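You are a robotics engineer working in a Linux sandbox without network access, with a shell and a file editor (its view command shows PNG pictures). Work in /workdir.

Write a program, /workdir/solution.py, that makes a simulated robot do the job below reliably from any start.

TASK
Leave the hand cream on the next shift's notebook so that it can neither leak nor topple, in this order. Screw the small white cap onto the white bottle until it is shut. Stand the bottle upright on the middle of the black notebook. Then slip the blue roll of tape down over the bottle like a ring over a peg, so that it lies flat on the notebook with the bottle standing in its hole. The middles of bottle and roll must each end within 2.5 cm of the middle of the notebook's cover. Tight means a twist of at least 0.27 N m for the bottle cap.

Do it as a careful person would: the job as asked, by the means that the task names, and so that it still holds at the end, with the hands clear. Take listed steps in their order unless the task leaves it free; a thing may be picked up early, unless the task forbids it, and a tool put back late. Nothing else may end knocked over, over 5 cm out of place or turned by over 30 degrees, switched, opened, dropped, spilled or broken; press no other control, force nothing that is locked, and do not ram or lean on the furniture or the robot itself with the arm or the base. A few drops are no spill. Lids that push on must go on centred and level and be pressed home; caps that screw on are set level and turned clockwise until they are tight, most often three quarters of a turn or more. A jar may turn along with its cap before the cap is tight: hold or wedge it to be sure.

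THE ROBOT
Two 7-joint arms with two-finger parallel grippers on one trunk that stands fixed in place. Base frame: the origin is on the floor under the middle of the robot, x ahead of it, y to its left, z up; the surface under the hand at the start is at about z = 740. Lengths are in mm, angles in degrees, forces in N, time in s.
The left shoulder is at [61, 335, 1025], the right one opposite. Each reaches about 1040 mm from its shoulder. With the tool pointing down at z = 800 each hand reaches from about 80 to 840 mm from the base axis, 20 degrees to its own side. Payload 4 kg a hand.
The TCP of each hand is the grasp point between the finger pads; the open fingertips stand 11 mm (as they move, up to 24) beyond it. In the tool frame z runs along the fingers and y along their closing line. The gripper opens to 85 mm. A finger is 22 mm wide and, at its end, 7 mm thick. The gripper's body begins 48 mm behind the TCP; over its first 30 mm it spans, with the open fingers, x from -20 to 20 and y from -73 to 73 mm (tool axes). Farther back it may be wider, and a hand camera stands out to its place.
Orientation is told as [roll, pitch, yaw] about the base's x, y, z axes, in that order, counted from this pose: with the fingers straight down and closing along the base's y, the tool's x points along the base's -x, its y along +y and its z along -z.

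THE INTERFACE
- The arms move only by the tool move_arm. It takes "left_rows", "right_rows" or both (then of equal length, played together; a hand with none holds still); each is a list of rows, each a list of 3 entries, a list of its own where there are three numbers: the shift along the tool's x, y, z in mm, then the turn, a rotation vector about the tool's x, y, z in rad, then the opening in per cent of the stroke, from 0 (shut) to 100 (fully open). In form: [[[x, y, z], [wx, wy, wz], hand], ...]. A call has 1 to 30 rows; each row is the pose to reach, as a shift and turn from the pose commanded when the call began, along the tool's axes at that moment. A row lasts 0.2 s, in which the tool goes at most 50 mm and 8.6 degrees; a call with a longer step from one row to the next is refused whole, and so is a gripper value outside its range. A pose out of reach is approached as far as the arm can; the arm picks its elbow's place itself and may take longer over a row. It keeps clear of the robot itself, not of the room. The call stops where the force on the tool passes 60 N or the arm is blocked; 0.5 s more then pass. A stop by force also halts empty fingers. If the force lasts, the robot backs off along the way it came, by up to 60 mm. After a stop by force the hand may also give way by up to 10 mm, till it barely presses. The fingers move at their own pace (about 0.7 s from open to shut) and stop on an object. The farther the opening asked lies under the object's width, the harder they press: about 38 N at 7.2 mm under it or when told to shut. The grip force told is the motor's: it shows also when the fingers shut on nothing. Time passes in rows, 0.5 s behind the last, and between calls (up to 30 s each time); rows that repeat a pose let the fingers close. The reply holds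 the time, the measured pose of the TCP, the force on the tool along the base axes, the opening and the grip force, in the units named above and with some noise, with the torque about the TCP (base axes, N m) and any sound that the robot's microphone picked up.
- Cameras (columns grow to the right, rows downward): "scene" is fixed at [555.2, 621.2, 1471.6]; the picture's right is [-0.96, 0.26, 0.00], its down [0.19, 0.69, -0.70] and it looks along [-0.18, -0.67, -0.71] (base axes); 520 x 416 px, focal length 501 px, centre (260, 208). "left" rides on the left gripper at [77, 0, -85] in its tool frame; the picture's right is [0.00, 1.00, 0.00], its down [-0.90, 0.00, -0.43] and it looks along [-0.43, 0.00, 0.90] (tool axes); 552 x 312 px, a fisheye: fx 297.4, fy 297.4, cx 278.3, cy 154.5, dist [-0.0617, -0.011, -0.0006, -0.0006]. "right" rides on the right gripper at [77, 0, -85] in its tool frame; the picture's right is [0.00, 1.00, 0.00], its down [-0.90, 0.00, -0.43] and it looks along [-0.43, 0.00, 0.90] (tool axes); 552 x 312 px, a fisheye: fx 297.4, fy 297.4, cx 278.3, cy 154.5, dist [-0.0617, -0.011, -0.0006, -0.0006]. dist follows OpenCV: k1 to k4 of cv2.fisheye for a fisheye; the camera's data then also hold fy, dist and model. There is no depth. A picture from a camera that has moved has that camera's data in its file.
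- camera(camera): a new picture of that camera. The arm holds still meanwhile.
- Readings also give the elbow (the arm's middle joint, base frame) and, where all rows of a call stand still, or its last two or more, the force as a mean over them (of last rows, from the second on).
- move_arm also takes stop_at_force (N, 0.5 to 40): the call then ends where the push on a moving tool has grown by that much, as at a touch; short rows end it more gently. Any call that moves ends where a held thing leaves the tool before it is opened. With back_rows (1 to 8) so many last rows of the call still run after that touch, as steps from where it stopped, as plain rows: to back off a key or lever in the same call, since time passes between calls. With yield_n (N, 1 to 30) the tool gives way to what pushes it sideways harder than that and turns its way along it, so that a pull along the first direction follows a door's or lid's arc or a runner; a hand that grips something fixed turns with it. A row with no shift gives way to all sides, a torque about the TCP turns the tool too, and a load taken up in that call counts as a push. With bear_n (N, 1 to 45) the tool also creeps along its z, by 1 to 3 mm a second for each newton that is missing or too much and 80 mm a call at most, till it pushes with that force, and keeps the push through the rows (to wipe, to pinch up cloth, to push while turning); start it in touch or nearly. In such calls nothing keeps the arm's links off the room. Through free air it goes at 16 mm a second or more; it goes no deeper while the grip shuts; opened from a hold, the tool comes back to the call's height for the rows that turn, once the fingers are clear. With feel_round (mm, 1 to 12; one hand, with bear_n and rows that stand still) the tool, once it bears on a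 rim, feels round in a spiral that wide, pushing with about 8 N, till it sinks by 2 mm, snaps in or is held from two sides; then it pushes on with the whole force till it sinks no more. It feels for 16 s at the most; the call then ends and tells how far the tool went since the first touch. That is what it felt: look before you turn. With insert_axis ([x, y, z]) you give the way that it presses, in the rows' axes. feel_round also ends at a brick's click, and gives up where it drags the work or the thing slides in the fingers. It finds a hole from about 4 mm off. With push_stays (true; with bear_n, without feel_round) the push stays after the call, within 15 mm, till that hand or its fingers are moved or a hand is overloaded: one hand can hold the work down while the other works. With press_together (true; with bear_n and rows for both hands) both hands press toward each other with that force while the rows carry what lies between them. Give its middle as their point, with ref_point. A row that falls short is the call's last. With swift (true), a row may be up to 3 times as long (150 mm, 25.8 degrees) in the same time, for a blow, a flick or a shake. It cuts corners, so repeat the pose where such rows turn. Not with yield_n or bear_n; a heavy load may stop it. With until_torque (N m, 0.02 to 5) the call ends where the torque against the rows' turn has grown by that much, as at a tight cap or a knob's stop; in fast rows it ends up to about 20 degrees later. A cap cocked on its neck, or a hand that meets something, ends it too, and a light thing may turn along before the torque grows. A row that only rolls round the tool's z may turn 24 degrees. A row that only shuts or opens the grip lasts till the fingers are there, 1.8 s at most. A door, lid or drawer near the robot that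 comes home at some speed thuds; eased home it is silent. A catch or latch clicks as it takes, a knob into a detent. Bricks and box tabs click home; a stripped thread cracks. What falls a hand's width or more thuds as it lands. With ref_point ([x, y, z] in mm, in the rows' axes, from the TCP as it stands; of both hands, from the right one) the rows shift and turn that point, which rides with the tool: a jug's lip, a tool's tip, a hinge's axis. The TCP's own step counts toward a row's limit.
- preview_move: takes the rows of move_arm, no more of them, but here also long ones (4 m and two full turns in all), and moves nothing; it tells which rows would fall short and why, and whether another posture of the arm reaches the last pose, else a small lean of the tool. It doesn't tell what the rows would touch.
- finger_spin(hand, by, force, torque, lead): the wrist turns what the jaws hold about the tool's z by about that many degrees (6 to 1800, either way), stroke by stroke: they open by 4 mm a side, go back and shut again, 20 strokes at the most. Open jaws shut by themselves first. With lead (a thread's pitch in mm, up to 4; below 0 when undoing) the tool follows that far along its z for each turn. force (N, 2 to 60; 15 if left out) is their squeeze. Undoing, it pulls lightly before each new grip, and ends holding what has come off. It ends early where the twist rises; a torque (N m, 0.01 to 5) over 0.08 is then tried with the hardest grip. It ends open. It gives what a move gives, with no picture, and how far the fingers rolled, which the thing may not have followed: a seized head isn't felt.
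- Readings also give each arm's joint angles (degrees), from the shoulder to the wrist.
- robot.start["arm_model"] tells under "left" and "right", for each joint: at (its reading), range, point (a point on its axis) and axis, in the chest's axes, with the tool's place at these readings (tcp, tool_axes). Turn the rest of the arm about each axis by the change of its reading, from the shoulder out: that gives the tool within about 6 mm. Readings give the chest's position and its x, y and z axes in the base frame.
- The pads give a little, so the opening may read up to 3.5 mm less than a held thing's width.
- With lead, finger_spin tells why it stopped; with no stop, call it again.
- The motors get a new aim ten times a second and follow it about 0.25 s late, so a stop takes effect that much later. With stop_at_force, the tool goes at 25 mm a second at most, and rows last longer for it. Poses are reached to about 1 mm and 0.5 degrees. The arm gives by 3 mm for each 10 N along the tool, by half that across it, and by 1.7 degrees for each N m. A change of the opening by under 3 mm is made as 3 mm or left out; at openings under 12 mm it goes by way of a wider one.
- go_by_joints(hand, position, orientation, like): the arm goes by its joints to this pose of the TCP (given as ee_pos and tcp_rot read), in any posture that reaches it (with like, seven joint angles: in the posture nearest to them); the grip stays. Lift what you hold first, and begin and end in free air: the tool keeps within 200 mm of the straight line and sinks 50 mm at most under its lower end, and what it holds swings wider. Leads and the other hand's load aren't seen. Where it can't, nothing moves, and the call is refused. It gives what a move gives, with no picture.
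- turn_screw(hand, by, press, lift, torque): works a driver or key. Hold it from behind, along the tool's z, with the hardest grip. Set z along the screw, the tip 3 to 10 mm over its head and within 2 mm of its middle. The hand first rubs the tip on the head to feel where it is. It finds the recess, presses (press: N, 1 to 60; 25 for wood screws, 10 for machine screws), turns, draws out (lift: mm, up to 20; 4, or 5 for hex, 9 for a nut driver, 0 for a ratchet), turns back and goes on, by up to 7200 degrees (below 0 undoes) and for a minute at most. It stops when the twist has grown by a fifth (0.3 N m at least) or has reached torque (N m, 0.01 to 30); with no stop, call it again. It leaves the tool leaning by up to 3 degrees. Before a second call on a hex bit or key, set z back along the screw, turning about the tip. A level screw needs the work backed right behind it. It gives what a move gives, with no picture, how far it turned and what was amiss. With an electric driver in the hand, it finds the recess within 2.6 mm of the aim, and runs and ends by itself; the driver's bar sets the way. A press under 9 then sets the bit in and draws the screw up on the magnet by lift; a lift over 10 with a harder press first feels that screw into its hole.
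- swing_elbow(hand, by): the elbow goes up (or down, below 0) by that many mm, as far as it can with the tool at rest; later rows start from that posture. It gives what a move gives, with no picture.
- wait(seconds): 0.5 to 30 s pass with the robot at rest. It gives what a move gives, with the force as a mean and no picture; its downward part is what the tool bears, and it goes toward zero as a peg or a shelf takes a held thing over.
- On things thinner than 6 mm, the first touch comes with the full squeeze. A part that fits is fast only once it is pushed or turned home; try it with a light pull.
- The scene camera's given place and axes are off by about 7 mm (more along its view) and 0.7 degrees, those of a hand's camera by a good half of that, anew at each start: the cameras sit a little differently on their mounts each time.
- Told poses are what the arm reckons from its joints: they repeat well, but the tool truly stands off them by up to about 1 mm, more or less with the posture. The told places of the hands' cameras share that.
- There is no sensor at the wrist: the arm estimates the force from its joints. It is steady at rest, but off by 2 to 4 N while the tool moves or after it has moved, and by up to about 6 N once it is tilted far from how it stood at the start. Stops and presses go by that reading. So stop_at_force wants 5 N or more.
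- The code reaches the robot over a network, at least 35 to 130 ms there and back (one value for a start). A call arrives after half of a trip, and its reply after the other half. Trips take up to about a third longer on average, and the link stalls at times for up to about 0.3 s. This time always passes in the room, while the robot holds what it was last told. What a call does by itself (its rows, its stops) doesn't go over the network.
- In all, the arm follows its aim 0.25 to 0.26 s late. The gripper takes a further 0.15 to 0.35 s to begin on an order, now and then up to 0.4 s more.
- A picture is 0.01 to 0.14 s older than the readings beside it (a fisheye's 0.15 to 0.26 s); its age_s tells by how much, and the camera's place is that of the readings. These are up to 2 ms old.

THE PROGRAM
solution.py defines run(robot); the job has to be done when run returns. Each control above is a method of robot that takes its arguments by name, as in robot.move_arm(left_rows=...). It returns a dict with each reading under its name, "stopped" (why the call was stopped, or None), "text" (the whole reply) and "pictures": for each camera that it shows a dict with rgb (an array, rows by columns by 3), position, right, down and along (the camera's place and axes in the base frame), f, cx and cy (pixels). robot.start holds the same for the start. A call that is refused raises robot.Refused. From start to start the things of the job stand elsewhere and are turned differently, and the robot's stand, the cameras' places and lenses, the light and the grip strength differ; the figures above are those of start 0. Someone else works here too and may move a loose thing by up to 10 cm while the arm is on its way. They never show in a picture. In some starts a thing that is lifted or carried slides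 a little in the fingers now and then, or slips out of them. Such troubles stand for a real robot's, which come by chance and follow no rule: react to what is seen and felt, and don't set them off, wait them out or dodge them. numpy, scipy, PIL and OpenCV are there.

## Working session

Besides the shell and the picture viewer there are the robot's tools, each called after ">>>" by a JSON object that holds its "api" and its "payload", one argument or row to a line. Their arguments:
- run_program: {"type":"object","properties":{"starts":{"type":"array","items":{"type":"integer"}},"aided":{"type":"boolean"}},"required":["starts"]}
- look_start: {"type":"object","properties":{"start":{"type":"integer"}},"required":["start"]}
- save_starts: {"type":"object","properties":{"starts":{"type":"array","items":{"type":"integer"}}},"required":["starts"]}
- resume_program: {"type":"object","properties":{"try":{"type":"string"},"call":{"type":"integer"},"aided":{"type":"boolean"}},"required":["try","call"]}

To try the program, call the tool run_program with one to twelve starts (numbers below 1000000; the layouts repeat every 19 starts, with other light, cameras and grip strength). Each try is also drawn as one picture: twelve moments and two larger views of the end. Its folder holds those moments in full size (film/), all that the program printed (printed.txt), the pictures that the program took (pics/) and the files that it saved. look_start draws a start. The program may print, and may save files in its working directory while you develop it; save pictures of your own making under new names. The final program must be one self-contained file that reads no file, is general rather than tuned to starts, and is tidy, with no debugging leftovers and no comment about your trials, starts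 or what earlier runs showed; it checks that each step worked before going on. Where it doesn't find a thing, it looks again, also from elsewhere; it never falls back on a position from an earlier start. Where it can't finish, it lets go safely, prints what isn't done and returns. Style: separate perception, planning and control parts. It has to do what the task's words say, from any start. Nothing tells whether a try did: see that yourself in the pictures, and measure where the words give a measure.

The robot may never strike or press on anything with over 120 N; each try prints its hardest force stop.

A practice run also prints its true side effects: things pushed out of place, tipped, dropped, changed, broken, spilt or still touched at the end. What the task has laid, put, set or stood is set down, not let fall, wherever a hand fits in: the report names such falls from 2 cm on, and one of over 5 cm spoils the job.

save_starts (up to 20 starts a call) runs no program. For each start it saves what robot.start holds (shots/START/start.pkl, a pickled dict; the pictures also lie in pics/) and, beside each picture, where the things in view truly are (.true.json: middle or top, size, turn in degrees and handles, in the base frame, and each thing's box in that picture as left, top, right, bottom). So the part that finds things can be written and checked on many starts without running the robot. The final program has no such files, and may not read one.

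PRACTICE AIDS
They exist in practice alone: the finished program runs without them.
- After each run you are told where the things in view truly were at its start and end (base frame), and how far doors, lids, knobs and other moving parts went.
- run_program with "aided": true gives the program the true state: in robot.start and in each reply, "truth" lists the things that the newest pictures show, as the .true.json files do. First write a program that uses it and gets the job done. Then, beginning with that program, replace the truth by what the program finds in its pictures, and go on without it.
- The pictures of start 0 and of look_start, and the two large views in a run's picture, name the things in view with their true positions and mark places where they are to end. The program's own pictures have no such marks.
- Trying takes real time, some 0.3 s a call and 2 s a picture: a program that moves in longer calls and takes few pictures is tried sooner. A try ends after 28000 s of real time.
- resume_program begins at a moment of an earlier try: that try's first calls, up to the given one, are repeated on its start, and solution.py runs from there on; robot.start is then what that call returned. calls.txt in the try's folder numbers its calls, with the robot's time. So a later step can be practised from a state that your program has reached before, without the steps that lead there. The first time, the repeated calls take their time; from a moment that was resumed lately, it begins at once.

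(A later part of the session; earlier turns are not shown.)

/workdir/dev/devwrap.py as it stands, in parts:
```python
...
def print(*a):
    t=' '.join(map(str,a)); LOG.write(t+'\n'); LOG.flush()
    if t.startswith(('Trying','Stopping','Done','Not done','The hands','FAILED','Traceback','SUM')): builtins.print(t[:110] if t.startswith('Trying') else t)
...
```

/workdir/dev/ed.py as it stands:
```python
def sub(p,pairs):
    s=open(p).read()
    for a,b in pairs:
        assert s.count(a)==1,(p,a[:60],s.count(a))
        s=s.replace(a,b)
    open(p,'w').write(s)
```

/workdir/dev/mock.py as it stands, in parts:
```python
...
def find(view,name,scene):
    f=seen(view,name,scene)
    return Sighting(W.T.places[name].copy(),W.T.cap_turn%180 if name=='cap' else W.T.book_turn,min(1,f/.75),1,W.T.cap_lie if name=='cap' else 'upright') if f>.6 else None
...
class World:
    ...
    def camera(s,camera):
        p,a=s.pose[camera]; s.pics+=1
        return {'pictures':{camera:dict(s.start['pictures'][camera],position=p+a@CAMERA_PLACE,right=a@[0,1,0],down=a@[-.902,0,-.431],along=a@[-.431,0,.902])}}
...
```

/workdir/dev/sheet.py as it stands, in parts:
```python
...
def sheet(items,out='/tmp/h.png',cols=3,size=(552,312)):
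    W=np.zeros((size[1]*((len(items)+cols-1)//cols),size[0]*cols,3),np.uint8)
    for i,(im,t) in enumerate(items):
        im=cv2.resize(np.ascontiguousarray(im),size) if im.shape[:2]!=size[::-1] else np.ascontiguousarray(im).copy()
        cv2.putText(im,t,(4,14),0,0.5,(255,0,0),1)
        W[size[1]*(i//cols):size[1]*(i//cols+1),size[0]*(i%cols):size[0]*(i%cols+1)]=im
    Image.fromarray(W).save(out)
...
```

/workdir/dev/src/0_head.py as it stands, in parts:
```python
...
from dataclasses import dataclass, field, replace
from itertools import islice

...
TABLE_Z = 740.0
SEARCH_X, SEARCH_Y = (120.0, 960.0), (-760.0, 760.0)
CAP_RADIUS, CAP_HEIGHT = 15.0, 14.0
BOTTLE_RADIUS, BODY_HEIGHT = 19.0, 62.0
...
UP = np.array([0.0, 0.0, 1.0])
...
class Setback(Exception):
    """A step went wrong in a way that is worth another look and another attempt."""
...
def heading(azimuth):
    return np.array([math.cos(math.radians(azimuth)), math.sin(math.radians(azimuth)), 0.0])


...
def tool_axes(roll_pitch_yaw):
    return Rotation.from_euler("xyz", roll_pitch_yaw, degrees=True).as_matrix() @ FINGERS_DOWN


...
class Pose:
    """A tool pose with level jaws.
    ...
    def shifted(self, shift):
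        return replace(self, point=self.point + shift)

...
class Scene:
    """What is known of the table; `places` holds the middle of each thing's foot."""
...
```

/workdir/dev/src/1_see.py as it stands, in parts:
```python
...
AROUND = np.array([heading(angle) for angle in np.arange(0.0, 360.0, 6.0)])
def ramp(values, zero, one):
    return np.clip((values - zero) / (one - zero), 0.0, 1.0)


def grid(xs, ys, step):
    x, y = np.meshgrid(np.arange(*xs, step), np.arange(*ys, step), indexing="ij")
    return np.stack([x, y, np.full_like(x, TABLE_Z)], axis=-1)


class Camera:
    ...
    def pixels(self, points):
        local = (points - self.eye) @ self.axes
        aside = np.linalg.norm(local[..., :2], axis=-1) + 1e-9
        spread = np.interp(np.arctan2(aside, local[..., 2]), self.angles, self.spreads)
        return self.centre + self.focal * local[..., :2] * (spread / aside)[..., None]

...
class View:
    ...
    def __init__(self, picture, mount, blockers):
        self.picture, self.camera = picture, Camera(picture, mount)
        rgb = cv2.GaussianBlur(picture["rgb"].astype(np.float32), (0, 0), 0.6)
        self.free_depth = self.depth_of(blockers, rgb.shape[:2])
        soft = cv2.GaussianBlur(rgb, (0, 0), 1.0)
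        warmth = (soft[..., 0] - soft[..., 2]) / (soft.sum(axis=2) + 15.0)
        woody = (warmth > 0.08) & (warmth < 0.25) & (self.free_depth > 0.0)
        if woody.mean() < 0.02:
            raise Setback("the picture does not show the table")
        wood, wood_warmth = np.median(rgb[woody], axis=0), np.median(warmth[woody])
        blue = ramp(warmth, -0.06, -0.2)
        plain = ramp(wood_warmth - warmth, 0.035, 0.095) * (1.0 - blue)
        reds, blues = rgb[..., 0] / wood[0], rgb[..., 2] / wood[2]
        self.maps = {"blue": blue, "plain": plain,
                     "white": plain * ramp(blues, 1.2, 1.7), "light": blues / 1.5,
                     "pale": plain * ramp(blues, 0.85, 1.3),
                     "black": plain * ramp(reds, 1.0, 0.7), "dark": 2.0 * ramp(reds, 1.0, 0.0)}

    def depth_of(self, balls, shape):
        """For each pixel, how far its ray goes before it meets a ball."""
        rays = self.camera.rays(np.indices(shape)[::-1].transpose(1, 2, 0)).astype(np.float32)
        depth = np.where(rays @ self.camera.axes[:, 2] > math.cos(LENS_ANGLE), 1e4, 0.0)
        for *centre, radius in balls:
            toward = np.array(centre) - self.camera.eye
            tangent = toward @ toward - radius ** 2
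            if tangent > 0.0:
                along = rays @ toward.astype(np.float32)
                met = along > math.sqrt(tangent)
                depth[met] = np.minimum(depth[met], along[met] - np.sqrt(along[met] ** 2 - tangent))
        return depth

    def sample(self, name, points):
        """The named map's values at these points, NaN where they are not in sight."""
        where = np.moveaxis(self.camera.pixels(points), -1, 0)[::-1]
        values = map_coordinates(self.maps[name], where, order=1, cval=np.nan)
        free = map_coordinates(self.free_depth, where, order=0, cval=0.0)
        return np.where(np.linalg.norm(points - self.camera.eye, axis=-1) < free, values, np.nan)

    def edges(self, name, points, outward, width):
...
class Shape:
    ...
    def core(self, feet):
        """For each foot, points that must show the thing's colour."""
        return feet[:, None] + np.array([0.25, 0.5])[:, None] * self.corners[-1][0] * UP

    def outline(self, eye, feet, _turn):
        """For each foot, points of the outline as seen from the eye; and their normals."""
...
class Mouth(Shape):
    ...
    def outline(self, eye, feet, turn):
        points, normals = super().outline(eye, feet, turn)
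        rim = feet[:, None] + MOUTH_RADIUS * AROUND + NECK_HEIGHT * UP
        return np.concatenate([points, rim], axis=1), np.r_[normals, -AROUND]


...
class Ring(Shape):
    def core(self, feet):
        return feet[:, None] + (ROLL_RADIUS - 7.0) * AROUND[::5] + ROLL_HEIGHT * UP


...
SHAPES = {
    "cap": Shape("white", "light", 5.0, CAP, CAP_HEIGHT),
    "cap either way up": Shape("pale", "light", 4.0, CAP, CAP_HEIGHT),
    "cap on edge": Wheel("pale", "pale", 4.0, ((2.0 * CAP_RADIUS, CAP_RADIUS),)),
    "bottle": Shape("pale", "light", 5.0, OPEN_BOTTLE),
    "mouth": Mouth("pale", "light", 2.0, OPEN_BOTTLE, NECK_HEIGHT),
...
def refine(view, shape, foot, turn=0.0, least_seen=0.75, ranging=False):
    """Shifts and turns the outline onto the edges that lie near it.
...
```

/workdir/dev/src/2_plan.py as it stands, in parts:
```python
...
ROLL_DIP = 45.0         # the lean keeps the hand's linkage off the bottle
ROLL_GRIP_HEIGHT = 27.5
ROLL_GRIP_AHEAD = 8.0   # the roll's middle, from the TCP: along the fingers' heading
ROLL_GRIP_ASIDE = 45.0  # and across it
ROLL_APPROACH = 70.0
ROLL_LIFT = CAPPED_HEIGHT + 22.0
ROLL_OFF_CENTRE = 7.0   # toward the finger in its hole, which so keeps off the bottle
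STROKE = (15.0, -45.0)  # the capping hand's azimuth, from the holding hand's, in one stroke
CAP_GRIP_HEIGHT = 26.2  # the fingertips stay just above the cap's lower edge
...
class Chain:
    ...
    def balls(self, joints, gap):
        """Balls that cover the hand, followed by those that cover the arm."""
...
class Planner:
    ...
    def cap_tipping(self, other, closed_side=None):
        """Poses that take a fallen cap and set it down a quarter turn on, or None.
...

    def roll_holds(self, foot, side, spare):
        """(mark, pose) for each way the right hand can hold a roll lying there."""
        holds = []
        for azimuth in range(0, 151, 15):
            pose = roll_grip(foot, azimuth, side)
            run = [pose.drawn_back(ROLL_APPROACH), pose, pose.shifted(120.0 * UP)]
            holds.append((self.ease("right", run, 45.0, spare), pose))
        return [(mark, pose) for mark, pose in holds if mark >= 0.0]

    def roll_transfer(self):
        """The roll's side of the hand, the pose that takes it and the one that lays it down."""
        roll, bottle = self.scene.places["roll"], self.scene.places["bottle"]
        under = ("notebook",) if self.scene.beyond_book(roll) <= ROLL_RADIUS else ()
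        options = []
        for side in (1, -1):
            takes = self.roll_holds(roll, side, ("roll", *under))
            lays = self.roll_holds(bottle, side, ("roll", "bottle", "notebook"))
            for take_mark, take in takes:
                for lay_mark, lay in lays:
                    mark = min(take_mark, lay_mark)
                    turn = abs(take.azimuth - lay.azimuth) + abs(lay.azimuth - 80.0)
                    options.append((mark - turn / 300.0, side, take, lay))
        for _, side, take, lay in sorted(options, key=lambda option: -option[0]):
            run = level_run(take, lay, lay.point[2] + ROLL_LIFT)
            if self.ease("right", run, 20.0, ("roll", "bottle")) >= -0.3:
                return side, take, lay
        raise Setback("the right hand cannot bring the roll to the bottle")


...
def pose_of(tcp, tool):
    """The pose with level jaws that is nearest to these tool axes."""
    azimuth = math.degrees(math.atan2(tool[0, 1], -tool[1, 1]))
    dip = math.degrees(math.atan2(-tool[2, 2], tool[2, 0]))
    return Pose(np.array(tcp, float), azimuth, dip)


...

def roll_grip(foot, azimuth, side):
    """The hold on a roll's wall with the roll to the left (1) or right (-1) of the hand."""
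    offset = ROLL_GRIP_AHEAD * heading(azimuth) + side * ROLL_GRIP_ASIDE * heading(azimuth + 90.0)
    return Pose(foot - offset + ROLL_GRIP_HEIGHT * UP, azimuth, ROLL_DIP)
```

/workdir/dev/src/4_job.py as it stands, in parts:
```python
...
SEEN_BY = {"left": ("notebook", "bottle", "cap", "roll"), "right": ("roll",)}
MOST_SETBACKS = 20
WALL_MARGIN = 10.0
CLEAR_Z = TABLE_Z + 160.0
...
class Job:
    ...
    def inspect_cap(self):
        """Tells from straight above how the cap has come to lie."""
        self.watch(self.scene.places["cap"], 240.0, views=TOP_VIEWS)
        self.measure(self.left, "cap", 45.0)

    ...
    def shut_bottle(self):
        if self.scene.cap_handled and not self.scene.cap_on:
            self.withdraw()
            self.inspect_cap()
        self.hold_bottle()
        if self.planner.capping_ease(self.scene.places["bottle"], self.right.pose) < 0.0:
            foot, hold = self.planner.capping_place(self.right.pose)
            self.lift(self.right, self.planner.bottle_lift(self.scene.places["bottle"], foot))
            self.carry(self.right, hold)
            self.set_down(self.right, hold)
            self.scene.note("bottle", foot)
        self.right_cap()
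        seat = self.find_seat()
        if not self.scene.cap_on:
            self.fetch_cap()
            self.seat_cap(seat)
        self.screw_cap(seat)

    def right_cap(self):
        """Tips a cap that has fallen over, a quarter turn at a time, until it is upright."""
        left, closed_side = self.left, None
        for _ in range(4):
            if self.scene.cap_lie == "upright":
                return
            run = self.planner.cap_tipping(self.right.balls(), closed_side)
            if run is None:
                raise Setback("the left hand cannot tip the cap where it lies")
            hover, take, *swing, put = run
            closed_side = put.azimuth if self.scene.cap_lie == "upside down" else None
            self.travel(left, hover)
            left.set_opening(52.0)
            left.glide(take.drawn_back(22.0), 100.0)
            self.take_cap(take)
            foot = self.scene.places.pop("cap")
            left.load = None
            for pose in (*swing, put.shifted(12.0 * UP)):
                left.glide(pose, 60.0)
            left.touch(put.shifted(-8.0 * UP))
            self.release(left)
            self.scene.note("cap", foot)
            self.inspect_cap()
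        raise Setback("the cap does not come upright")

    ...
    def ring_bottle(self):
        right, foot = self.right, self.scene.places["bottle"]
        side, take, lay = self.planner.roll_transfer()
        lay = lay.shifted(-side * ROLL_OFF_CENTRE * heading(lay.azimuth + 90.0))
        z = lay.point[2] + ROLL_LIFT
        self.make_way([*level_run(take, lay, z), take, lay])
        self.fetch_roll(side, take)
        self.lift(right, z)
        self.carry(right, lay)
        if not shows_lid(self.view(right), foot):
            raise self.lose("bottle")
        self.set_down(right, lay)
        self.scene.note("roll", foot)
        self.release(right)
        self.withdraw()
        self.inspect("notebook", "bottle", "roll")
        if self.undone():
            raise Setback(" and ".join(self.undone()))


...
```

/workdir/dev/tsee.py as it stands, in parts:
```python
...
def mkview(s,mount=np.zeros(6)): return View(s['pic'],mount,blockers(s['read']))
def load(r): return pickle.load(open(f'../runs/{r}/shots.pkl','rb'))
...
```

View /workdir/runs/011_start43/film.png

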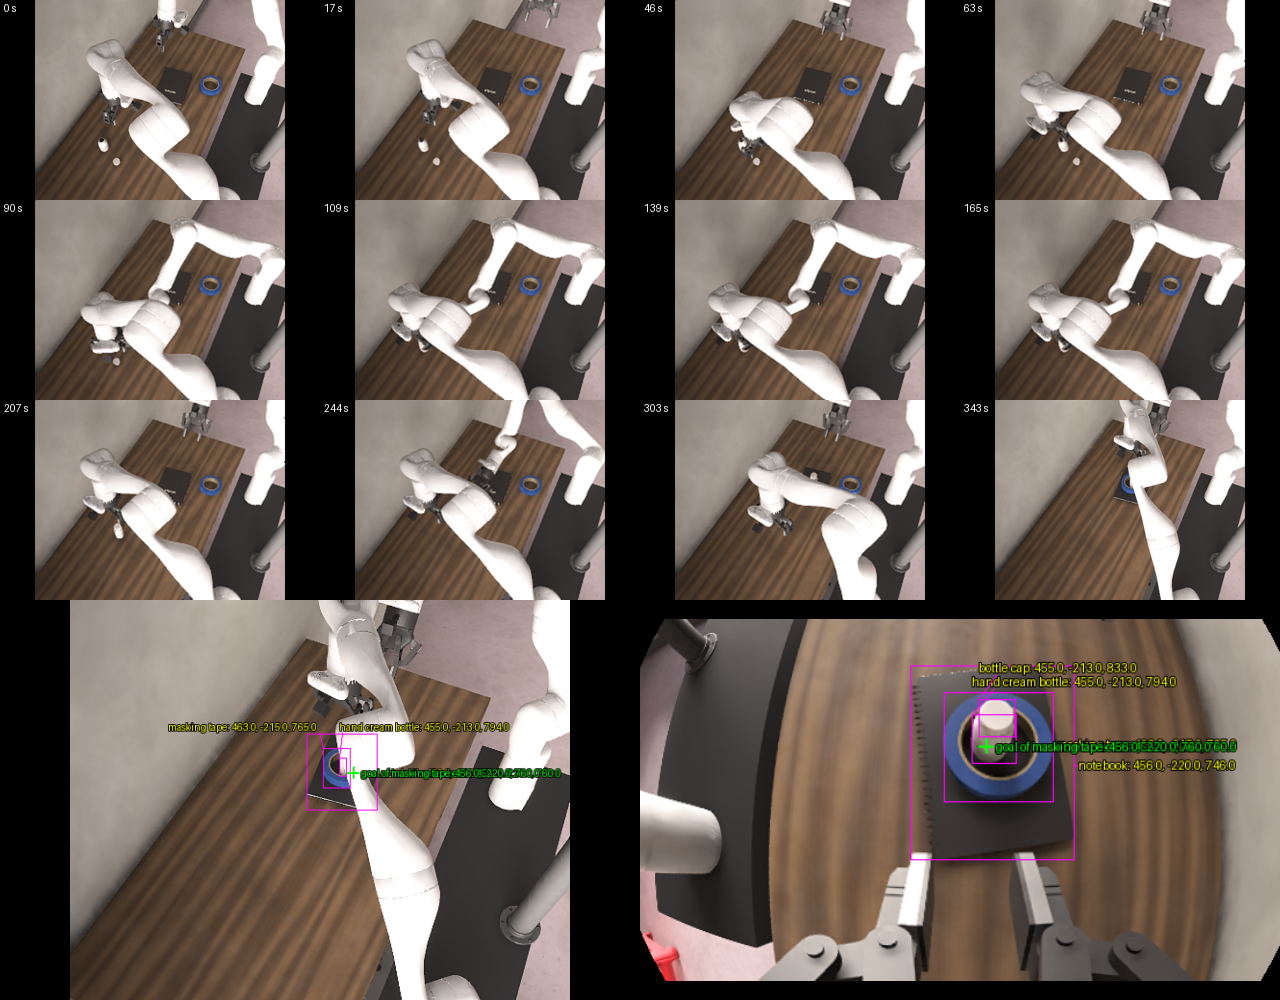

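```bash
cd /workdir/dev && cat tsee.py | head -40; cat sheet.py; sed -n '358,412p' ../runs/011_start43/log.txt | sed -E "s/ q \[[^]]*\]//" | cut -c1-170; grep -n -B12 "bottle has slid" ../runs/011_start43/log.txt | cut -c1-170
```

```text
import pickle,json,glob,time,sys
DEBUG=False
exec(open('src/0_head.py').read()+open('src/1_see.py').read()+open('src/2_plan.py').read())
np.set_printoptions(precision=1,suppress=True,linewidth=200)
runs=['006_start17','007_start1','007_start6','007_start7','007_start11','007_start18']
st=pickle.load(open('../shots/0/start.pkl','rb'))
CH={h:Chain(st['arm_model'][h],np.array(st['chest position'])) for h in('left','right')}
def blockers(r): return np.concatenate([CH[h].balls(np.array(r[h+'_joint angles']),r[h+'_finger_gap']) for h in CH])
def mkview(s,mount=np.zeros(6)): return View(s['pic'],mount,blockers(s['read']))
def load(r): return pickle.load(open(f'../runs/{r}/shots.pkl','rb'))
def true_scene(T):
    return Scene(835,{n:at_height(t['centre'],t['foot_top_z'][0]) for n,t in T.items()},T['notebook']['yaw'],T['cap']['centre'][2]>800)
if __name__=='__main__':
  R={}
  for r in runs:
    S=load(r); cal=[s for s in S if s['tag']=='calib']; vs=[mkview(s) for s in cal]
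    m=fit_mount(vs,[find(v,'cap',Scene()).foot for v in vs])
    for s in S:
        v=mkview(s,m if s['hand']=='left' else np.zeros(6)); T=s['truth']; sc=true_scene(T); tag=s['tag']
        def rec(k,x): R.setdefault(k,[]).append(x)
        for n in ('cap','bottle','notebook','roll'):
            if n=='cap' and sc.cap_on or s['hand']=='right' and n!='roll' or tag in('cap_over','roll_over','roll_low'): continue
            f=find(v,n,sc)
            if f:
                e=distance(f.foot,T[n]['centre']); rec('find '+n,e); rec('supp '+n,f.support); rec('score '+n,f.score)
                if e>9 and tag not in('carry_l','roll_over_l'): print(r,tag,n,round(e),round(f.score,2))
        if tag in('bottle_pre','bottle_near','bottle_held','roll_over_l'): rec('stay bottle '+tag,refine(v,shape_of('bottle',sc),sc.places['bottle'],0,.4).score)
        if tag in('carry_l','roll_over_l'): rec('stay book '+tag,refine(v,SHAPES['notebook'],sc.places['notebook'],sc.book_turn,.4).score)
        for t,n,k,reach in(('mouth','mouth','bottle',6),('cap_held','cap','cap',6),('cap_over','cap','cap',6),('capped_top','cap','cap',6),('roll_held','roll','roll',14),('roll_over','roll','roll',14)):
            if tag==t:
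                DEBUG=True; print(r[4:],t,end=' '); track(v,n,sc.places[k],reach); DEBUG=False
  for k,x in R.items(): print(k,len(x),np.round(np.percentile(x,[0,50,90,100]),2).tolist() if len(x)>12 else np.round(x,2).tolist())
import sys,pickle,numpy as np,cv2
from PIL import Image
def sheet(items,out='/tmp/h.png',cols=3,size=(552,312)):
    W=np.zeros((size[1]*((len(items)+cols-1)//cols),size[0]*cols,3),np.uint8)
    for i,(im,t) in enumerate(items):
        im=cv2.resize(np.ascontiguousarray(im),size) if im.shape[:2]!=size[::-1] else np.ascontiguousarray(im).copy()
        cv2.putText(im,t,(4,14),0,0.5,(255,0,0),1)
        W[size[1]*(i//cols):size[1]*(i//cols+1),size[0]*(i%cols):size[0]*(i%cols+1)]=im
    Image.fromarray(W).save(out)
if __name__=='__main__':
    S=pickle.load(open(f'../runs/{sys.argv[1]}/shots.pkl','rb')); a,b=int(sys.argv[2]),int(sys.argv[3])
    sheet([(s['pic']['rgb'],f"{i} {s['tag']}") for i,s in list(enumerate(S))[a:b]],sys.argv[4] if len(sys.argv)>4 else '/tmp/h.png')
196 ring_bottle>make_way><genexpr>>try_travel>travel go l 279.1 [501.3, 13.0, 1021.5] [0.0, -1.0, -101.7] F [0.3, 0.6, 1.0] gap 85.3  
197 ring_bottle>make_way><genexpr>>try_travel>travel go l 281.3 [430.3, 200.4, 1020.5] [0.0, 0.1, -100.1] F [-0.3, 1.0, 0.7] gap 85.3  
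198 ring_bottle>fetch_roll>travel go r 283.5 [326.3, -313.6, 887.4] [0.1, 45.1, -89.8] F [-0.8, 1.0, 0.1] gap 62.1  
199 ring_bottle>fetch_roll mo r 284.8 [326.3, -313.6, 887.4] [0.1, 45.1, -89.8] F [-0.6, 1.1, 0.1] gap 44.7  
200 PIC 58 right ring_bottle>fetch_roll>measure>look>view
    note roll [ 282.2 -301.6  740. ] err [ 0.2 -1.6]
201 ring_bottle>fetch_roll mo r 287.3 [327.3, -358.7, 816.8] [0.1, 45.1, -89.8] F [-1.5, 1.3, -0.1] gap 44.7  
202 PIC 59 right ring_bottle>fetch_roll>measure>look>view
Trying again: the roll is not where it was.
203 let_go>release mo r 288.7 [327.2, -364.9, 822.5] [0.1, 45.0, -89.8] F [-1.3, 2.0, -1.6] gap 44.7  
204 let_go>release mo r 290.5 [327.4, -364.5, 900.1] [0.1, 45.0, -89.8] F [-2.0, 2.8, -0.5] gap 44.7  
205 search>try_travel>travel go r 292.7 [430.0, -349.4, 1000.0] [-0.2, 34.8, -90.1] F [-1.8, 0.9, -1.2] gap 44.7  
206 PIC 60 right search>look>view
    note roll [ 281.5 -300.8  740. ] err [-0.5 -0.8]
207 ring_bottle>fetch_roll>travel go r 295.2 [326.6, -309.2, 887.8] [0.2, 45.1, -89.8] F [-0.1, 1.3, 0.1] gap 44.7  
208 PIC 61 right ring_bottle>fetch_roll>measure>look>view
    note roll [ 282.4 -301.8  740. ] err [ 0.4 -1.8]
209 ring_bottle>fetch_roll mo r 297.7 [327.0, -359.2, 816.6] [0.1, 45.0, -89.8] F [0.3, 1.1, 0.6] gap 44.7  
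210 PIC 62 right ring_bottle>fetch_roll>measure>look>view
Trying again: the roll is not where it was.
211 let_go>release mo r 299.0 [326.7, -364.6, 822.3] [0.1, 45.0, -89.8] F [-0.2, 1.3, -0.7] gap 44.7  
212 let_go>release mo r 300.8 [327.1, -364.6, 900.0] [0.1, 45.0, -89.8] F [-1.5, 1.0, -1.2] gap 44.7  
213 search>try_travel>travel go r 303.0 [430.6, -349.8, 999.9] [-0.2, 35.2, -90.1] F [-1.2, 2.1, -0.2] gap 44.7  
214 PIC 63 right search>look>view
    note roll [ 281.4 -300.6  740. ] err [-0.6 -0.6]
215 ring_bottle>fetch_roll>travel go r 305.6 [325.5, -308.5, 887.2] [0.3, 44.8, -89.8] F [-0.8, 0.9, 0.0] gap 44.7  
216 PIC 64 right ring_bottle>fetch_roll>measure>look>view
    note roll [ 282.  -301.7  740. ] err [ 0.  -1.7]
217 ring_bottle>fetch_roll mo r 308.1 [326.7, -359.0, 816.7] [0.3, 44.8, -89.7] F [0.0, 0.9, 0.7] gap 44.7  
218 PIC 65 right ring_bottle>fetch_roll>measure>look>view
    note roll [ 282.4 -300.9  740. ] err [ 0.4 -0.9]
219 ring_bottle>fetch_roll mo r 309.6 [327.4, -343.8, 803.1] [0.0, 45.2, -89.9] F [0.7, 0.5, 0.4] gap 44.7  
220 ring_bottle>fetch_roll mo r 312.9 [327.1, -308.5, 767.3] [0.0, 45.2, -90.0] F [-0.1, 1.1, 0.5] gap 44.7  
      T roll [281.0, -303.0, 753.0] tilt 1 yaw -3.0
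221 ring_bottle>fetch_roll>grip mo r 314.8 [327.2, -308.5, 767.7] [0.1, 45.2, -89.8] F [-0.3, 1.3, 1.3] gap 21.2  
222 PIC 66 right ring_bottle>lift>load_seen>view
track roll [-0.8 -3.2  0. ] 0.96
      T roll [281.0, -304.0, 875.0] tilt 1 yaw -3.0
223 ring_bottle>lift mo r 318.4 [327.3, -309.2, 889.2] [0.1, 45.2, -89.9] F [-2.3, 2.5, -0.8] gap 21.2  
      T roll [463.0, -215.0, 874.0] tilt 1 yaw -3.0
224 ring_bottle>carry mo r 322.1 [509.3, -220.2, 889.0] [0.1, 45.2, -89.9] F [-1.0, 2.5, -1.2] gap 21.2  
225 PIC 67 right ring_bottle>carry>check_hold>load_seen>view
track roll [-0.3  0.3  0. ] 0.95
226 PIC 68 right ring_bottle>view
lid 1.0 0.84
      T roll [463.0, -216.0, 776.0] tilt 1 yaw -3.0
227 ring_bottle>set_down mo r 327.4 [508.9, -221.0, 791.2] [0.0, 45.2, -89.9] F [-0.2, 1.1, 0.9] gap 21.2  
      T bottle [456.0, -213.0, 794.0] tilt 0 yaw -107.0
      T roll [463.0, -215.0, 766.0] tilt 1 yaw -3.0
      T cap [456.0, -213.0, 833.0] tilt 0 yaw 172.0
228 ring_bottle>set_down mo r 329.7 [508.7, -220.6, 781.0] [0.1, 45.2, -89.9] F [-0.9, 1.9, 1.8] gap 21.2 stopped in row 8 (right hand): the force on the tool changed by 
    note roll [ 456.9 -212.5  753. ] err [-6.1  2.5]
      T cap [454.0, -212.0, 833.0] tilt 1 yaw 169.0
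229 ring_bottle>release mo r 331.4 [508.7, -220.7, 781.0] [0.1, 45.2, -89.9] F [-0.8, 2.0, 1.4] gap 28.1  
230 ring_bottle>release mo r 334.3 [508.9, -274.8, 835.1] [0.2, 45.1, -89.8] F [-1.6, 2.3, -0.6] gap 28.1  
158-102 PIC 21 right stand_bottle>carry>check_hold>load_seen>view
159-track lid [0.2 0.7 0. ] 0.78
160-      T bottle [571.0, 166.0, 812.0] tilt 0 yaw -132.0
161-      T cap [571.0, 166.0, 850.0] tilt 0 yaw 147.0
162-103 stand_bottle>carry mo r 181.8 [567.8, 158.7, 821.4] [0.2, 67.9, -115.0] F [-0.3, 3.1, -0.8] gap 36.8 q [18, 62, -19, 104, 38, -46, 4]  
163-104 PIC 22 right stand_bottle>carry>check_hold>load_seen>view
164-track lid [-0.1  0.1  0. ] 0.8
165-      T bottle [565.0, 148.0, 812.0] tilt 1 yaw -129.0
166-      T cap [564.0, 147.0, 850.0] tilt 1 yaw 149.0
167-105 stand_bottle>carry mo r 183.0 [563.8, 144.7, 821.5] [0.3, 67.8, -114.0] F [0.2, 1.9, 0.4] gap 36.5 q [16, 61, -19, 106, 40, -46, 4]  
168-106 PIC 23 right stand_bottle>carry>check_hold>load_seen>view
169-track lid [-2.2 -4.7  0. ] 0.83
170:Trying again: the bottle has slid in the fingers.
```

```bash
cd /workdir/dev && cat > /tmp/t.py <<'E'
import sys; sys.path.insert(0,'.')
from tsee import *
from sheet import sheet
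S=load('011_start43')
for i in (58,59,62,65):
    s=S[i]; v=mkview(s,s['mount']); sc=Scene(**s['scene'])
    f=refine(v,SHAPES['roll'],np.array([282,-300,740.]))
    print(i,f, find(v,'roll',sc))
    sh=SHAPES['roll']; P,n=sh.outline(v.camera.eye,f.foot[None],0)
    print('  seen',np.isfinite(v.sample('blue',P-7*n)*v.sample('blue',P+7*n)).mean(), 'core',v.sample('blue',sh.core(f.foot[None])))
sheet([(S[i]['pic']['rgb'],str(i)) for i in (58,59,65,66,67,68)])
E
python /tmp/t.py
```

```text
58 Sighting(foot=array([ 282.2, -301.6,  740. ]), turn=2.6121645220471936e-15, score=0.8912699381510417, support=0.9671184550657616, lie='upright') Sighting(foot=array([ 282.2, -301.6,  740. ]), turn=2.6001272995753763e-15, score=0.8912699381510417, support=0.967118345365619, lie='upright')
  seen 0.7333333333333333 core [[1.  1.  0.7 0.7 0.9 1.  1.  nan nan nan 1.  1. ]]
59 Sighting(foot=array([ 282.5, -301.2,  740. ]), turn=-5.773071004773017e-15, score=0.6178022420631265, support=0.7205368671246893, lie='upright') None
  seen 0.8833333333333333 core [[0.7 0.4 0.1 0.  0.3 0.6 1.  1.  1.  nan 1.  0.9]]
62 Sighting(foot=array([ 282.4, -301.1,  740. ]), turn=-3.584449892646214e-15, score=0.6189239070100604, support=0.7283197545044876, lie='upright') None
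  seen 0.8833333333333333 core [[0.7 0.5 0.1 0.  0.3 0.6 0.9 1.  1.  nan 1.  0.9]]
65 Sighting(foot=array([ 282.4, -300.9,  740. ]), turn=-3.50391407172715e-15, score=0.626038965189232, support=0.7347266750135264, lie='upright') Sighting(foot=array([ 282.4, -300.9,  740. ]), turn=-1.2480995809991255e-15, score=0.626038965189232, support=0.7347268204554916, lie='upright')
  seen 0.8833333333333333 core [[0.6 0.5 0.1 0.  0.3 0.6 1.  1.  1.  nan 1.  0.9]]
```

View /tmp/h.png

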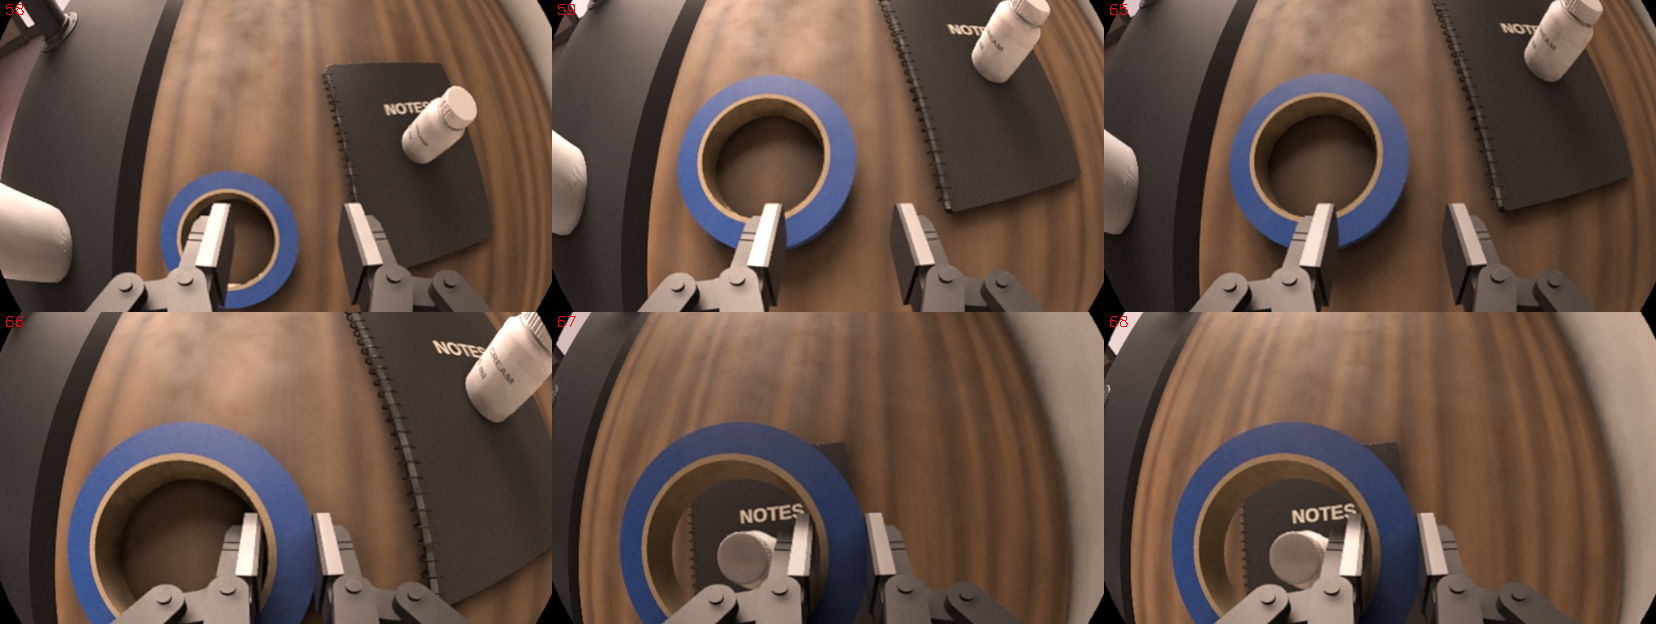

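```bash
cd /workdir/dev && export OMP_NUM_THREADS=1 OPENBLAS_NUM_THREADS=1 && cat > /tmp/t.py <<'E'
import sys; sys.path.insert(0,'.')
from tsee import *
import os
for r in sorted(os.listdir('../runs')):
    if r<'008' or not os.path.exists(f'../runs/{r}/shots.pkl'): continue
    S=load(r); out={'left':[], 'right':[]}
    for s in S[:80]:
        if 'scene' not in s: continue
        T=s['truth']
        if len(T)<4: continue
        try: v=mkview(s,s['mount'])
        except Setback: continue
        rgb=cv2.GaussianBlur(s['pic']['rgb'].astype(np.float32),(0,0),1.17); w=(rgb[...,0]-rgb[...,2])/(rgb.sum(2)+15); v.maps['w']=w
        ww=np.median(w[(w>.08)&(w<.25)&(v.free_depth>0)])
        c=np.array(T['roll']['centre']); 
        a=v.sample('w',c+12.5*UP+49*AROUND)
        b=v.sample('w',np.array(T['notebook']['centre'])+6.5*UP+66*AROUND)
        bo=v.sample('w',np.array(T['bottle']['centre'])+8*AROUND)
        f=lambda a,q: np.nanpercentile(a,q) if np.isfinite(a).sum()>30 else np.nan
        out[s['hand']].append((ww,f(a,50),f(a,90),f(b,10),f(b,50),f(bo,10)))
    import warnings; warnings.simplefilter('ignore')
    for h,o in out.items():
        if not o: continue
        o=np.array(o); print(r,h[0],'wood %.2f (%.2f-%.2f) roll med %.2f worst90 %.2f book min %.3f med %.3f bottle min %.3f'%(np.median(o[:,0]),o[:,0].min(),o[:,0].max(),np.nanmedian(o[:,1]),np.nanmax(o[:,2]),np.nanmin(o[:,3]),np.nanmedian(o[:,4]),np.nanmin(o[:,5])))
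E
timeout 550 python /tmp/t.py
```

```text
008_start19 l wood 0.15 (0.14-0.15) roll med -0.26 worst90 0.01 book min -0.328 med 0.034 bottle min -0.280
008_start19 r wood 0.15 (0.14-0.16) roll med -0.25 worst90 -0.13 book min -0.277 med 0.035 bottle min nan
008_start21 l wood 0.16 (0.15-0.16) roll med -0.29 worst90 -0.24 book min -0.325 med 0.042 bottle min -0.313
008_start21 r wood 0.16 (0.15-0.17) roll med -0.21 worst90 -0.14 book min -0.230 med 0.045 bottle min nan
008_start22 l wood 0.17 (0.16-0.18) roll med -0.27 worst90 0.03 book min -0.305 med 0.042 bottle min -0.278
008_start22 r wood 0.13 (0.13-0.13) roll med -0.29 worst90 -0.18 book min -0.289 med 0.012 bottle min nan
008_start23 l wood 0.17 (0.16-0.17) roll med -0.27 worst90 -0.20 book min -0.306 med 0.051 bottle min -0.281
008_start23 r wood 0.15 (0.14-0.16) roll med -0.29 worst90 -0.21 book min -0.325 med 0.022 bottle min 0.029
008_start24 l wood 0.16 (0.14-0.17) roll med -0.29 worst90 -0.14 book min -0.304 med 0.048 bottle min -0.295
008_start24 r wood 0.16 (0.14-0.16) roll med -0.20 worst90 0.03 book min -0.263 med 0.049 bottle min 0.045
008_start26 l wood 0.16 (0.15-0.17) roll med -0.29 worst90 -0.13 book min -0.314 med 0.042 bottle min -0.332
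008_start26 r wood 0.12 (0.11-0.12) roll med -0.29 worst90 -0.20 book min -0.304 med -0.011 bottle min 0.028
008_start27 l wood 0.12 (0.11-0.12) roll med -0.31 worst90 -0.26 book min -0.018 med -0.000 bottle min -0.004
008_start27 r wood 0.10 (0.10-0.11) roll med -0.30 worst90 0.08 book min nan med nan bottle min nan
008_start28 l wood 0.16 (0.15-0.17) roll med -0.12 worst90 0.03 book min 0.015 med 0.036 bottle min -0.008
008_start28 r wood 0.18 (0.18-0.18) roll med -0.26 worst90 -0.24 book min 0.044 med 0.053 bottle min nan
009_start22 l wood 0.17 (0.16-0.18) roll med nan worst90 nan book min 0.048 med 0.054 bottle min -0.000
009_start22 r wood 0.13 (0.13-0.13) roll med -0.30 worst90 -0.29 book min 0.008 med 0.014 bottle min 0.026
009_start26 l wood 0.16 (0.15-0.17) roll med -0.28 worst90 -0.26 book min -0.275 med 0.044 bottle min -0.000
009_start26 r wood 0.12 (0.12-0.13) roll med -0.29 worst90 -0.22 book min -0.283 med -0.004 bottle min 0.005
009_start27 l wood 0.12 (0.11-0.12) roll med -0.31 worst90 -0.25 book min -0.349 med -0.000 bottle min -0.005
009_start27 r wood 0.10 (0.09-0.11) roll med -0.30 worst90 -0.03 book min -0.325 med -0.009 bottle min -0.010
009_start28 l wood 0.16 (0.15-0.16) roll med 0.01 worst90 0.08 book min 0.014 med 0.036 bottle min -0.008
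009_start28 r wood 0.17 (0.17-0.18) roll med -0.26 worst90 -0.24 book min 0.043 med 0.052 bottle min 0.075
009_start29 l wood 0.11 (0.10-0.11) roll med -0.32 worst90 -0.00 book min -0.322 med -0.013 bottle min -0.022
009_start29 r wood 0.09 (0.09-0.09) roll med -0.31 worst90 -0.24 book min -0.332 med -0.033 bottle min -0.032
009_start31 l wood 0.16 (0.14-0.16) roll med -0.24 worst90 -0.13 book min -0.302 med 0.047 bottle min -0.000
009_start31 r wood 0.13 (0.12-0.14) roll med -0.26 worst90 0.01 book min -0.287 med 0.008 bottle min 0.008
010_start33 l wood 0.13 (0.12-0.14) roll med nan worst90 nan book min 0.005 med 0.009 bottle min -0.014
010_start33 r wood 0.13 (0.12-0.13) roll med -0.29 worst90 -0.25 book min nan med nan bottle min 0.008
010_start36 l wood 0.15 (0.14-0.16) roll med -0.18 worst90 -0.13 book min 0.031 med 0.038 bottle min -0.000
010_start36 r wood 0.14 (0.13-0.14) roll med -0.28 worst90 -0.22 book min 0.017 med 0.024 bottle min 0.036
011_start22 l wood 0.17 (0.16-0.18) roll med -0.27 worst90 -0.19 book min -0.193 med 0.050 bottle min -0.000
011_start22 r wood 0.13 (0.13-0.14) roll med -0.28 worst90 -0.19 book min -0.316 med 0.012 bottle min 0.020
011_start28 l wood 0.16 (0.15-0.16) roll med -0.15 worst90 0.05 book min -0.295 med 0.035 bottle min -0.008
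011_start28 r wood 0.17 (0.16-0.18) roll med -0.24 worst90 -0.15 book min -0.246 med 0.050 bottle min 0.069
011_start40 l wood 0.16 (0.15-0.16) roll med -0.27 worst90 -0.19 book min -0.213 med 0.039 bottle min -0.000
011_start40 r wood 0.13 (0.12-0.13) roll med -0.28 worst90 -0.22 book min -0.267 med 0.006 bottle min 0.012
011_start43 l wood 0.15 (0.14-0.16) roll med -0.27 worst90 -0.12 book min -0.235 med 0.038 bottle min -0.000
011_start43 r wood 0.15 (0.14-0.19) roll med -0.18 worst90 -0.07 book min -0.191 med 0.098 bottle min 0.082
```

```bash
cd /workdir/dev && export OMP_NUM_THREADS=1 OPENBLAS_NUM_THREADS=1 && cp -r src src_v2 && cat > /tmp/e.py <<'E'
import sys; sys.path.insert(0,'.')
from ed import sub
sub('src/1_see.py',[
('''        woody = (warmth > 0.08) & (warmth < 0.25) & (self.free_depth > 0.0)
        if woody.mean() < 0.02:
            raise Setback("the picture does not show the table")
        wood, wood_warmth = np.median(rgb[woody], axis=0), np.median(warmth[woody])
        blue = ramp(warmth, -0.06, -0.2)
''','''        wood, wood_warmth = self.table_colour(rgb, warmth)
        blue = ramp(wood_warmth - warmth, 0.18, 0.29)
'''),
('''    def depth_of(self, balls, shape):''','''    def table_colour(self, rgb, warmth):
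        """The colour and warmth of the wood, which is the warmest and commonest thing on the table."""
        on_table = self.read(warmth, grid(TABLE_X, TABLE_Y, 10.0))
        if np.isfinite(on_table).sum() < 50:
            raise Setback("the picture does not show the table")
        woody = (np.abs(warmth - np.nanpercentile(on_table, 70)) < 0.04) & (self.free_depth > 0.0)
        return np.median(rgb[woody], axis=0), np.median(warmth[woody])

    def depth_of(self, balls, shape):'''),
('''    def sample(self, name, points):
        """The named map's values at these points, NaN where they are not in sight."""
        where = np.moveaxis(self.camera.pixels(points), -1, 0)[::-1]
        values = map_coordinates(self.maps[name], where, order=1, cval=np.nan)
        free = map_coordinates(self.free_depth, where, order=0, cval=0.0)
        return np.where(np.linalg.norm(points - self.camera.eye, axis=-1) < free, values, np.nan)
''','''    def read(self, image, points):
        """The image's values at these points, NaN where they are not in sight."""
        where = np.moveaxis(self.camera.pixels(points), -1, 0)[::-1]
        values = map_coordinates(image, where, order=1, cval=np.nan)
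        free = map_coordinates(self.free_depth, where, order=0, cval=0.0)
        return np.where(np.linalg.norm(points - self.camera.eye, axis=-1) < free, values, np.nan)

    def sample(self, name, points):
        return self.read(self.maps[name], points)
''')])
sub('src/0_head.py',[('''SEARCH_X, SEARCH_Y = (120.0, 960.0), (-760.0, 760.0)
''','''TABLE_X, TABLE_Y = (260.0, 740.0), (-560.0, 560.0)      # surely on the table
SEARCH_X, SEARCH_Y = (120.0, 960.0), (-760.0, 760.0)    # perhaps on it
''')])
E
python /tmp/e.py && cat > treg.py <<'E'
# regression: old (dir argv[1]) against new perception on all saved shots
import pickle,glob,sys,os,warnings,numpy as np
from multiprocessing import Pool
warnings.simplefilter('ignore')
def mod(d):
    g={'DEBUG':False,'__name__':'__main__'}; exec(''.join(open(f'{d}/{f}').read() for f in('0_head.py','1_see.py','2_plan.py')),g); return g
O,N=mod(sys.argv[1]),mod('src')
st=pickle.load(open('../shots/0/start.pkl','rb'))
CH={h:N['Chain'](st['arm_model'][h],np.array(st['chest position'])) for h in('left','right')}
def one(r):
    out=[]
    for i,s in enumerate(pickle.load(open(f'../runs/{r}/shots.pkl','rb'))[:75]):
        if 'scene' not in s or len(s['truth'])<4 or 'look' not in s['tag']: continue
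        b=np.concatenate([CH[h].balls(np.array(s['read'][h+'_joint angles']),s['read'][h+'_finger_gap']) for h in CH]); res=[]
        for M in(O,N):
            v=M['View'](s['pic'],s['mount'],b); sc=M['Scene'](**{k:x for k,x in s['scene'].items() if k in M['Scene'].__dataclass_fields__}); d={}
            for n in(('notebook','bottle','cap','roll') if s['hand']=='left' else('roll',)):
                if n=='cap' and sc.cap_on: continue
                f=M['find'](v,n,sc); d[n]=f and (np.hypot(*(f.foot[:2]-s['truth'][n]['centre'][:2])),f.score,f.support)
            res.append(d)
        out+=[(r,i,n,s['hand'],res[0][n],res[1][n],s['tag']) for n in res[0]]
    return out
if __name__=='__main__':
    runs=[r for r in sorted(os.listdir('../runs')) if r>=(sys.argv[2] if len(sys.argv)>2 else '009') and os.path.exists(f'../runs/{r}/shots.pkl')]
    A=sum(Pool(2).map(one,runs,1),[]); pickle.dump(A,open('/tmp/reg.pkl','wb'))
    for n in('notebook','bottle','cap','roll'):
        for k,l in((4,'old'),(5,'new')):
            x=np.array([a[k] for a in A if a[2]==n and a[k]]); print(n,l,len(x),'err',np.percentile(x[:,0],[50,90,100]).round(1),'score',np.percentile(x[:,1],[5,25,50]).round(2))
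    for a in [a for a in A if (a[4] and not a[5]) or (a[5] and a[5][0]>12 and not (a[4] and a[4][0]>12))][:15]: print(*a[:4],a[4] and np.round(a[4],2),a[5] and np.round(a[5],2),a[6][-40:])
E
timeout 570 python treg.py src_v2
```

```text
notebook old 44 err [ 3.  12.  15.8] score [0.71 0.87 0.95]
notebook new 44 err [ 2.9 12.  15.8] score [0.71 0.87 0.95]
bottle old 111 err [ 1.8  7.2 15.8] score [0.79 0.88 0.97]
bottle new 111 err [ 1.8  7.2 15.8] score [0.79 0.88 0.97]
cap old 122 err [1.3 5.  9.7] score [0.82 1.   1.  ]
cap new 122 err [1.3 5.  9.7] score [0.82 1.   1.  ]
roll old 53 err [1.6 5.3 9.7] score [0.76 0.91 0.97]
roll new 55 err [1.5 5.2 9.6] score [0.81 0.96 0.99]
```

```bash
cd /workdir/runs && for r in 009_start2[679] 009_start31 010_* 011_*; do echo $r $(awk '/ring_bottle>carry mo/{f=1} f&&/ T (bottle|cap)/{print $2,$3,$4,$7}' $r/log.txt | tr '\n' ' '); done | cut -c1-200
```

```text
009_start26
009_start27 bottle [678.0, 102.0, 0 cap [678.0, 103.0, 0
009_start29 bottle [625.0, -210.0, 0 cap [625.0, -210.0, 0 bottle [622.0, -209.0, 0 cap [622.0, -209.0, 0
009_start31 cap [564.0, 4.0, 1 cap [566.0, 3.0, 0
010_start33
010_start36
011_start22 bottle [574.0, -92.0, 2 cap [573.0, -91.0, 2 bottle [574.0, -93.0, 0 cap [574.0, -93.0, 0
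011_start28
011_start40 bottle [639.0, 112.0, 0 cap [639.0, 112.0, 0
011_start43 bottle [456.0, -213.0, 0 cap [456.0, -213.0, 0 cap [454.0, -212.0, 1
```

```bash
cd /workdir/dev && cat > /tmp/t.py <<'E'
import sys; sys.path.insert(0,'.')
from tsee import *
import os,re
for r in sorted(os.listdir('../runs')):
    if r<'008' or not os.path.exists(f'../runs/{r}/calls.pkl'): continue
    C=pickle.load(open(f'../runs/{r}/calls.pkl','rb')); S=load(r)
    k=[i for i,c in enumerate(C) if c['where'].startswith('ring_bottle>set_down')]
    if not k: continue
    k=k[-1]; c=C[k]; s=[s for s in S if s['n']<=k][-1]; e=S[-1]
    p=pose_of(np.array(c['read']['right_ee_pos']),tool_axes(c['read']['right_tcp_rot']))
    f=lambda s,n:np.array([(np.array(s['truth'][n]['centre'])-p.point)@heading(p.azimuth+a) for a in(0,90)])
    print(r,'az',round(p.azimuth),'z',round(p.point[2]-753,1),'bottle before',f(s,'bottle'),'after',f(e,'bottle'),'roll',f(e,'roll'))
E
python /tmp/t.py
```

```text
008_start19 az 75 z 28.1 bottle before [ 8.1 52.9] after [ 8.1 52.9] roll [ 6.  45.1]
008_start21 az 75 z 28.6 bottle before [ 5.9 51.2] after [ 6.1 54.3] roll [ 4.1 46.5]
008_start22 az 90 z 28.2 bottle before [ 6.7 51.3] after [-4.3 49.3] roll [ 5.7 45.3]
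008_start23 az 90 z 27.8 bottle before [ 10.  -54.2] after [ 10.  -54.2] roll [  6.  -45.2]
008_start24 az 90 z 31.4 bottle before [ 9.9 52.5] after [ 9.9 52.5] roll [ 6.9 44.5]
008_start26 az 90 z 28.0 bottle before [ 4.8 51.7] after [ 6.8 56.7] roll [ 5.8 44.7]
009_start26 az 105 z 27.3 bottle before [  7.1 -51.7] after [  7.9 -52.9] roll [  5.8 -45.1]
009_start27 az 0 z 28.4 bottle before [ 6.  51.3] after [ 7.  53.3] roll [ 6.  43.3]
009_start29 az 90 z 28.0 bottle before [ 2.7 51. ] after [ 6.7 56. ] roll [ 4.7 45. ]
009_start31 az 90 z 27.6 bottle before [ 6.7 53.6] after [ 6.7 53.6] roll [ 5.7 43.6]
011_start22 az 90 z 30.4 bottle before [ 6.2 51.1] after [ 7.2 53.1] roll [ 7.2 45.1]
011_start28 az 90 z 27.8 bottle before [ 7.4 53.1] after [ 7.4 53.1] roll [ 5.4 44.1]
011_start40 az 90 z 27.7 bottle before [ 6.  51.5] after [ 6.9 56.5] roll [ 6.  46.5]
011_start43 az 90 z 28.0 bottle before [ 5.6 51.7] after [ 7.6 53.7] roll [ 5.6 45.7]
```

```bash
cd /workdir/dev && export OMP_NUM_THREADS=1 OPENBLAS_NUM_THREADS=1 && cat > /tmp/e.py <<'E'
import sys; sys.path.insert(0,'.')
from ed import sub
sub('src/2_plan.py',[
('''ROLL_GRIP_AHEAD = 8.0   # the roll's middle, from the TCP: along the fingers' heading
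ROLL_GRIP_ASIDE = 45.0  # and across it
''','''ROLL_IN_HAND = (8.0, 45.0)      # its middle from the TCP, along the fingers' heading and across it
BOTTLE_IN_ROLL = (12.0, 53.0)   # the same for the bottle, which so keeps off the finger in the hole
'''),
('''ROLL_OFF_CENTRE = 7.0   # toward the finger in its hole, which so keeps off the bottle
''',''),
('''    def roll_holds(self, foot, side, spare):
        """(mark, pose) for each way the right hand can hold a roll lying there."""
        holds = []
        for azimuth in range(0, 151, 15):
            pose = roll_grip(foot, azimuth, side)
''','''    def roll_holds(self, foot, side, offset, spare):
        """(mark, pose) for each way the right hand can hold a roll lying about there."""
        holds = []
        for azimuth in range(0, 151, 15):
            pose = roll_grip(foot, azimuth, side, offset)
'''),
('''self.roll_holds(roll, side, ("roll", *under))''','''self.roll_holds(roll, side, ROLL_IN_HAND, ("roll", *under))'''),
('''self.roll_holds(bottle, side, ("roll", "bottle", "notebook"))''','''self.roll_holds(bottle, side, BOTTLE_IN_ROLL, ("roll", "bottle", "notebook"))'''),
('''def roll_grip(foot, azimuth, side):
    """The hold on a roll's wall with the roll to the left (1) or right (-1) of the hand."""
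    offset = ROLL_GRIP_AHEAD * heading(azimuth) + side * ROLL_GRIP_ASIDE * heading(azimuth + 90.0)
    return Pose(foot - offset + ROLL_GRIP_HEIGHT * UP, azimuth, ROLL_DIP)''','''def roll_grip(foot, azimuth, side, offset=ROLL_IN_HAND):
    """The hold on a roll's wall with the roll to the left (1) or right (-1) of the hand."""
    toward_foot = offset[0] * heading(azimuth) + side * offset[1] * heading(azimuth + 90.0)
    return Pose(foot - toward_foot + ROLL_GRIP_HEIGHT * UP, azimuth, ROLL_DIP)''')])
sub('src/4_job.py',[('''        lay = lay.shifted(-side * ROLL_OFF_CENTRE * heading(lay.azimuth + 90.0))
''',''),
('''        for _ in range(4):
            if self.scene.cap_lie == "upright":
                return
            run = self.planner.cap_tipping(self.right.balls(), closed_side)
''','''        for tips in count():
            if self.scene.cap_lie == "upright":
                return
            if tips == MOST_TIPS:
                raise Setback("the cap does not come upright")
            run = self.planner.cap_tipping(self.right.balls(), closed_side)
'''),
('''            self.inspect_cap()
        raise Setback("the cap does not come upright")
''','''            self.inspect_cap()
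'''),
('''MOST_SETBACKS = 20
''','''MOST_SETBACKS, MOST_TIPS = 20, 5
''')])
sub('src/0_head.py',[('from itertools import islice','from itertools import count, islice')])
E
python /tmp/e.py && ./build.sh && timeout 500 python mock.py 0 57
```

```text
1636 ../solution.py
bad 0 of 57
```

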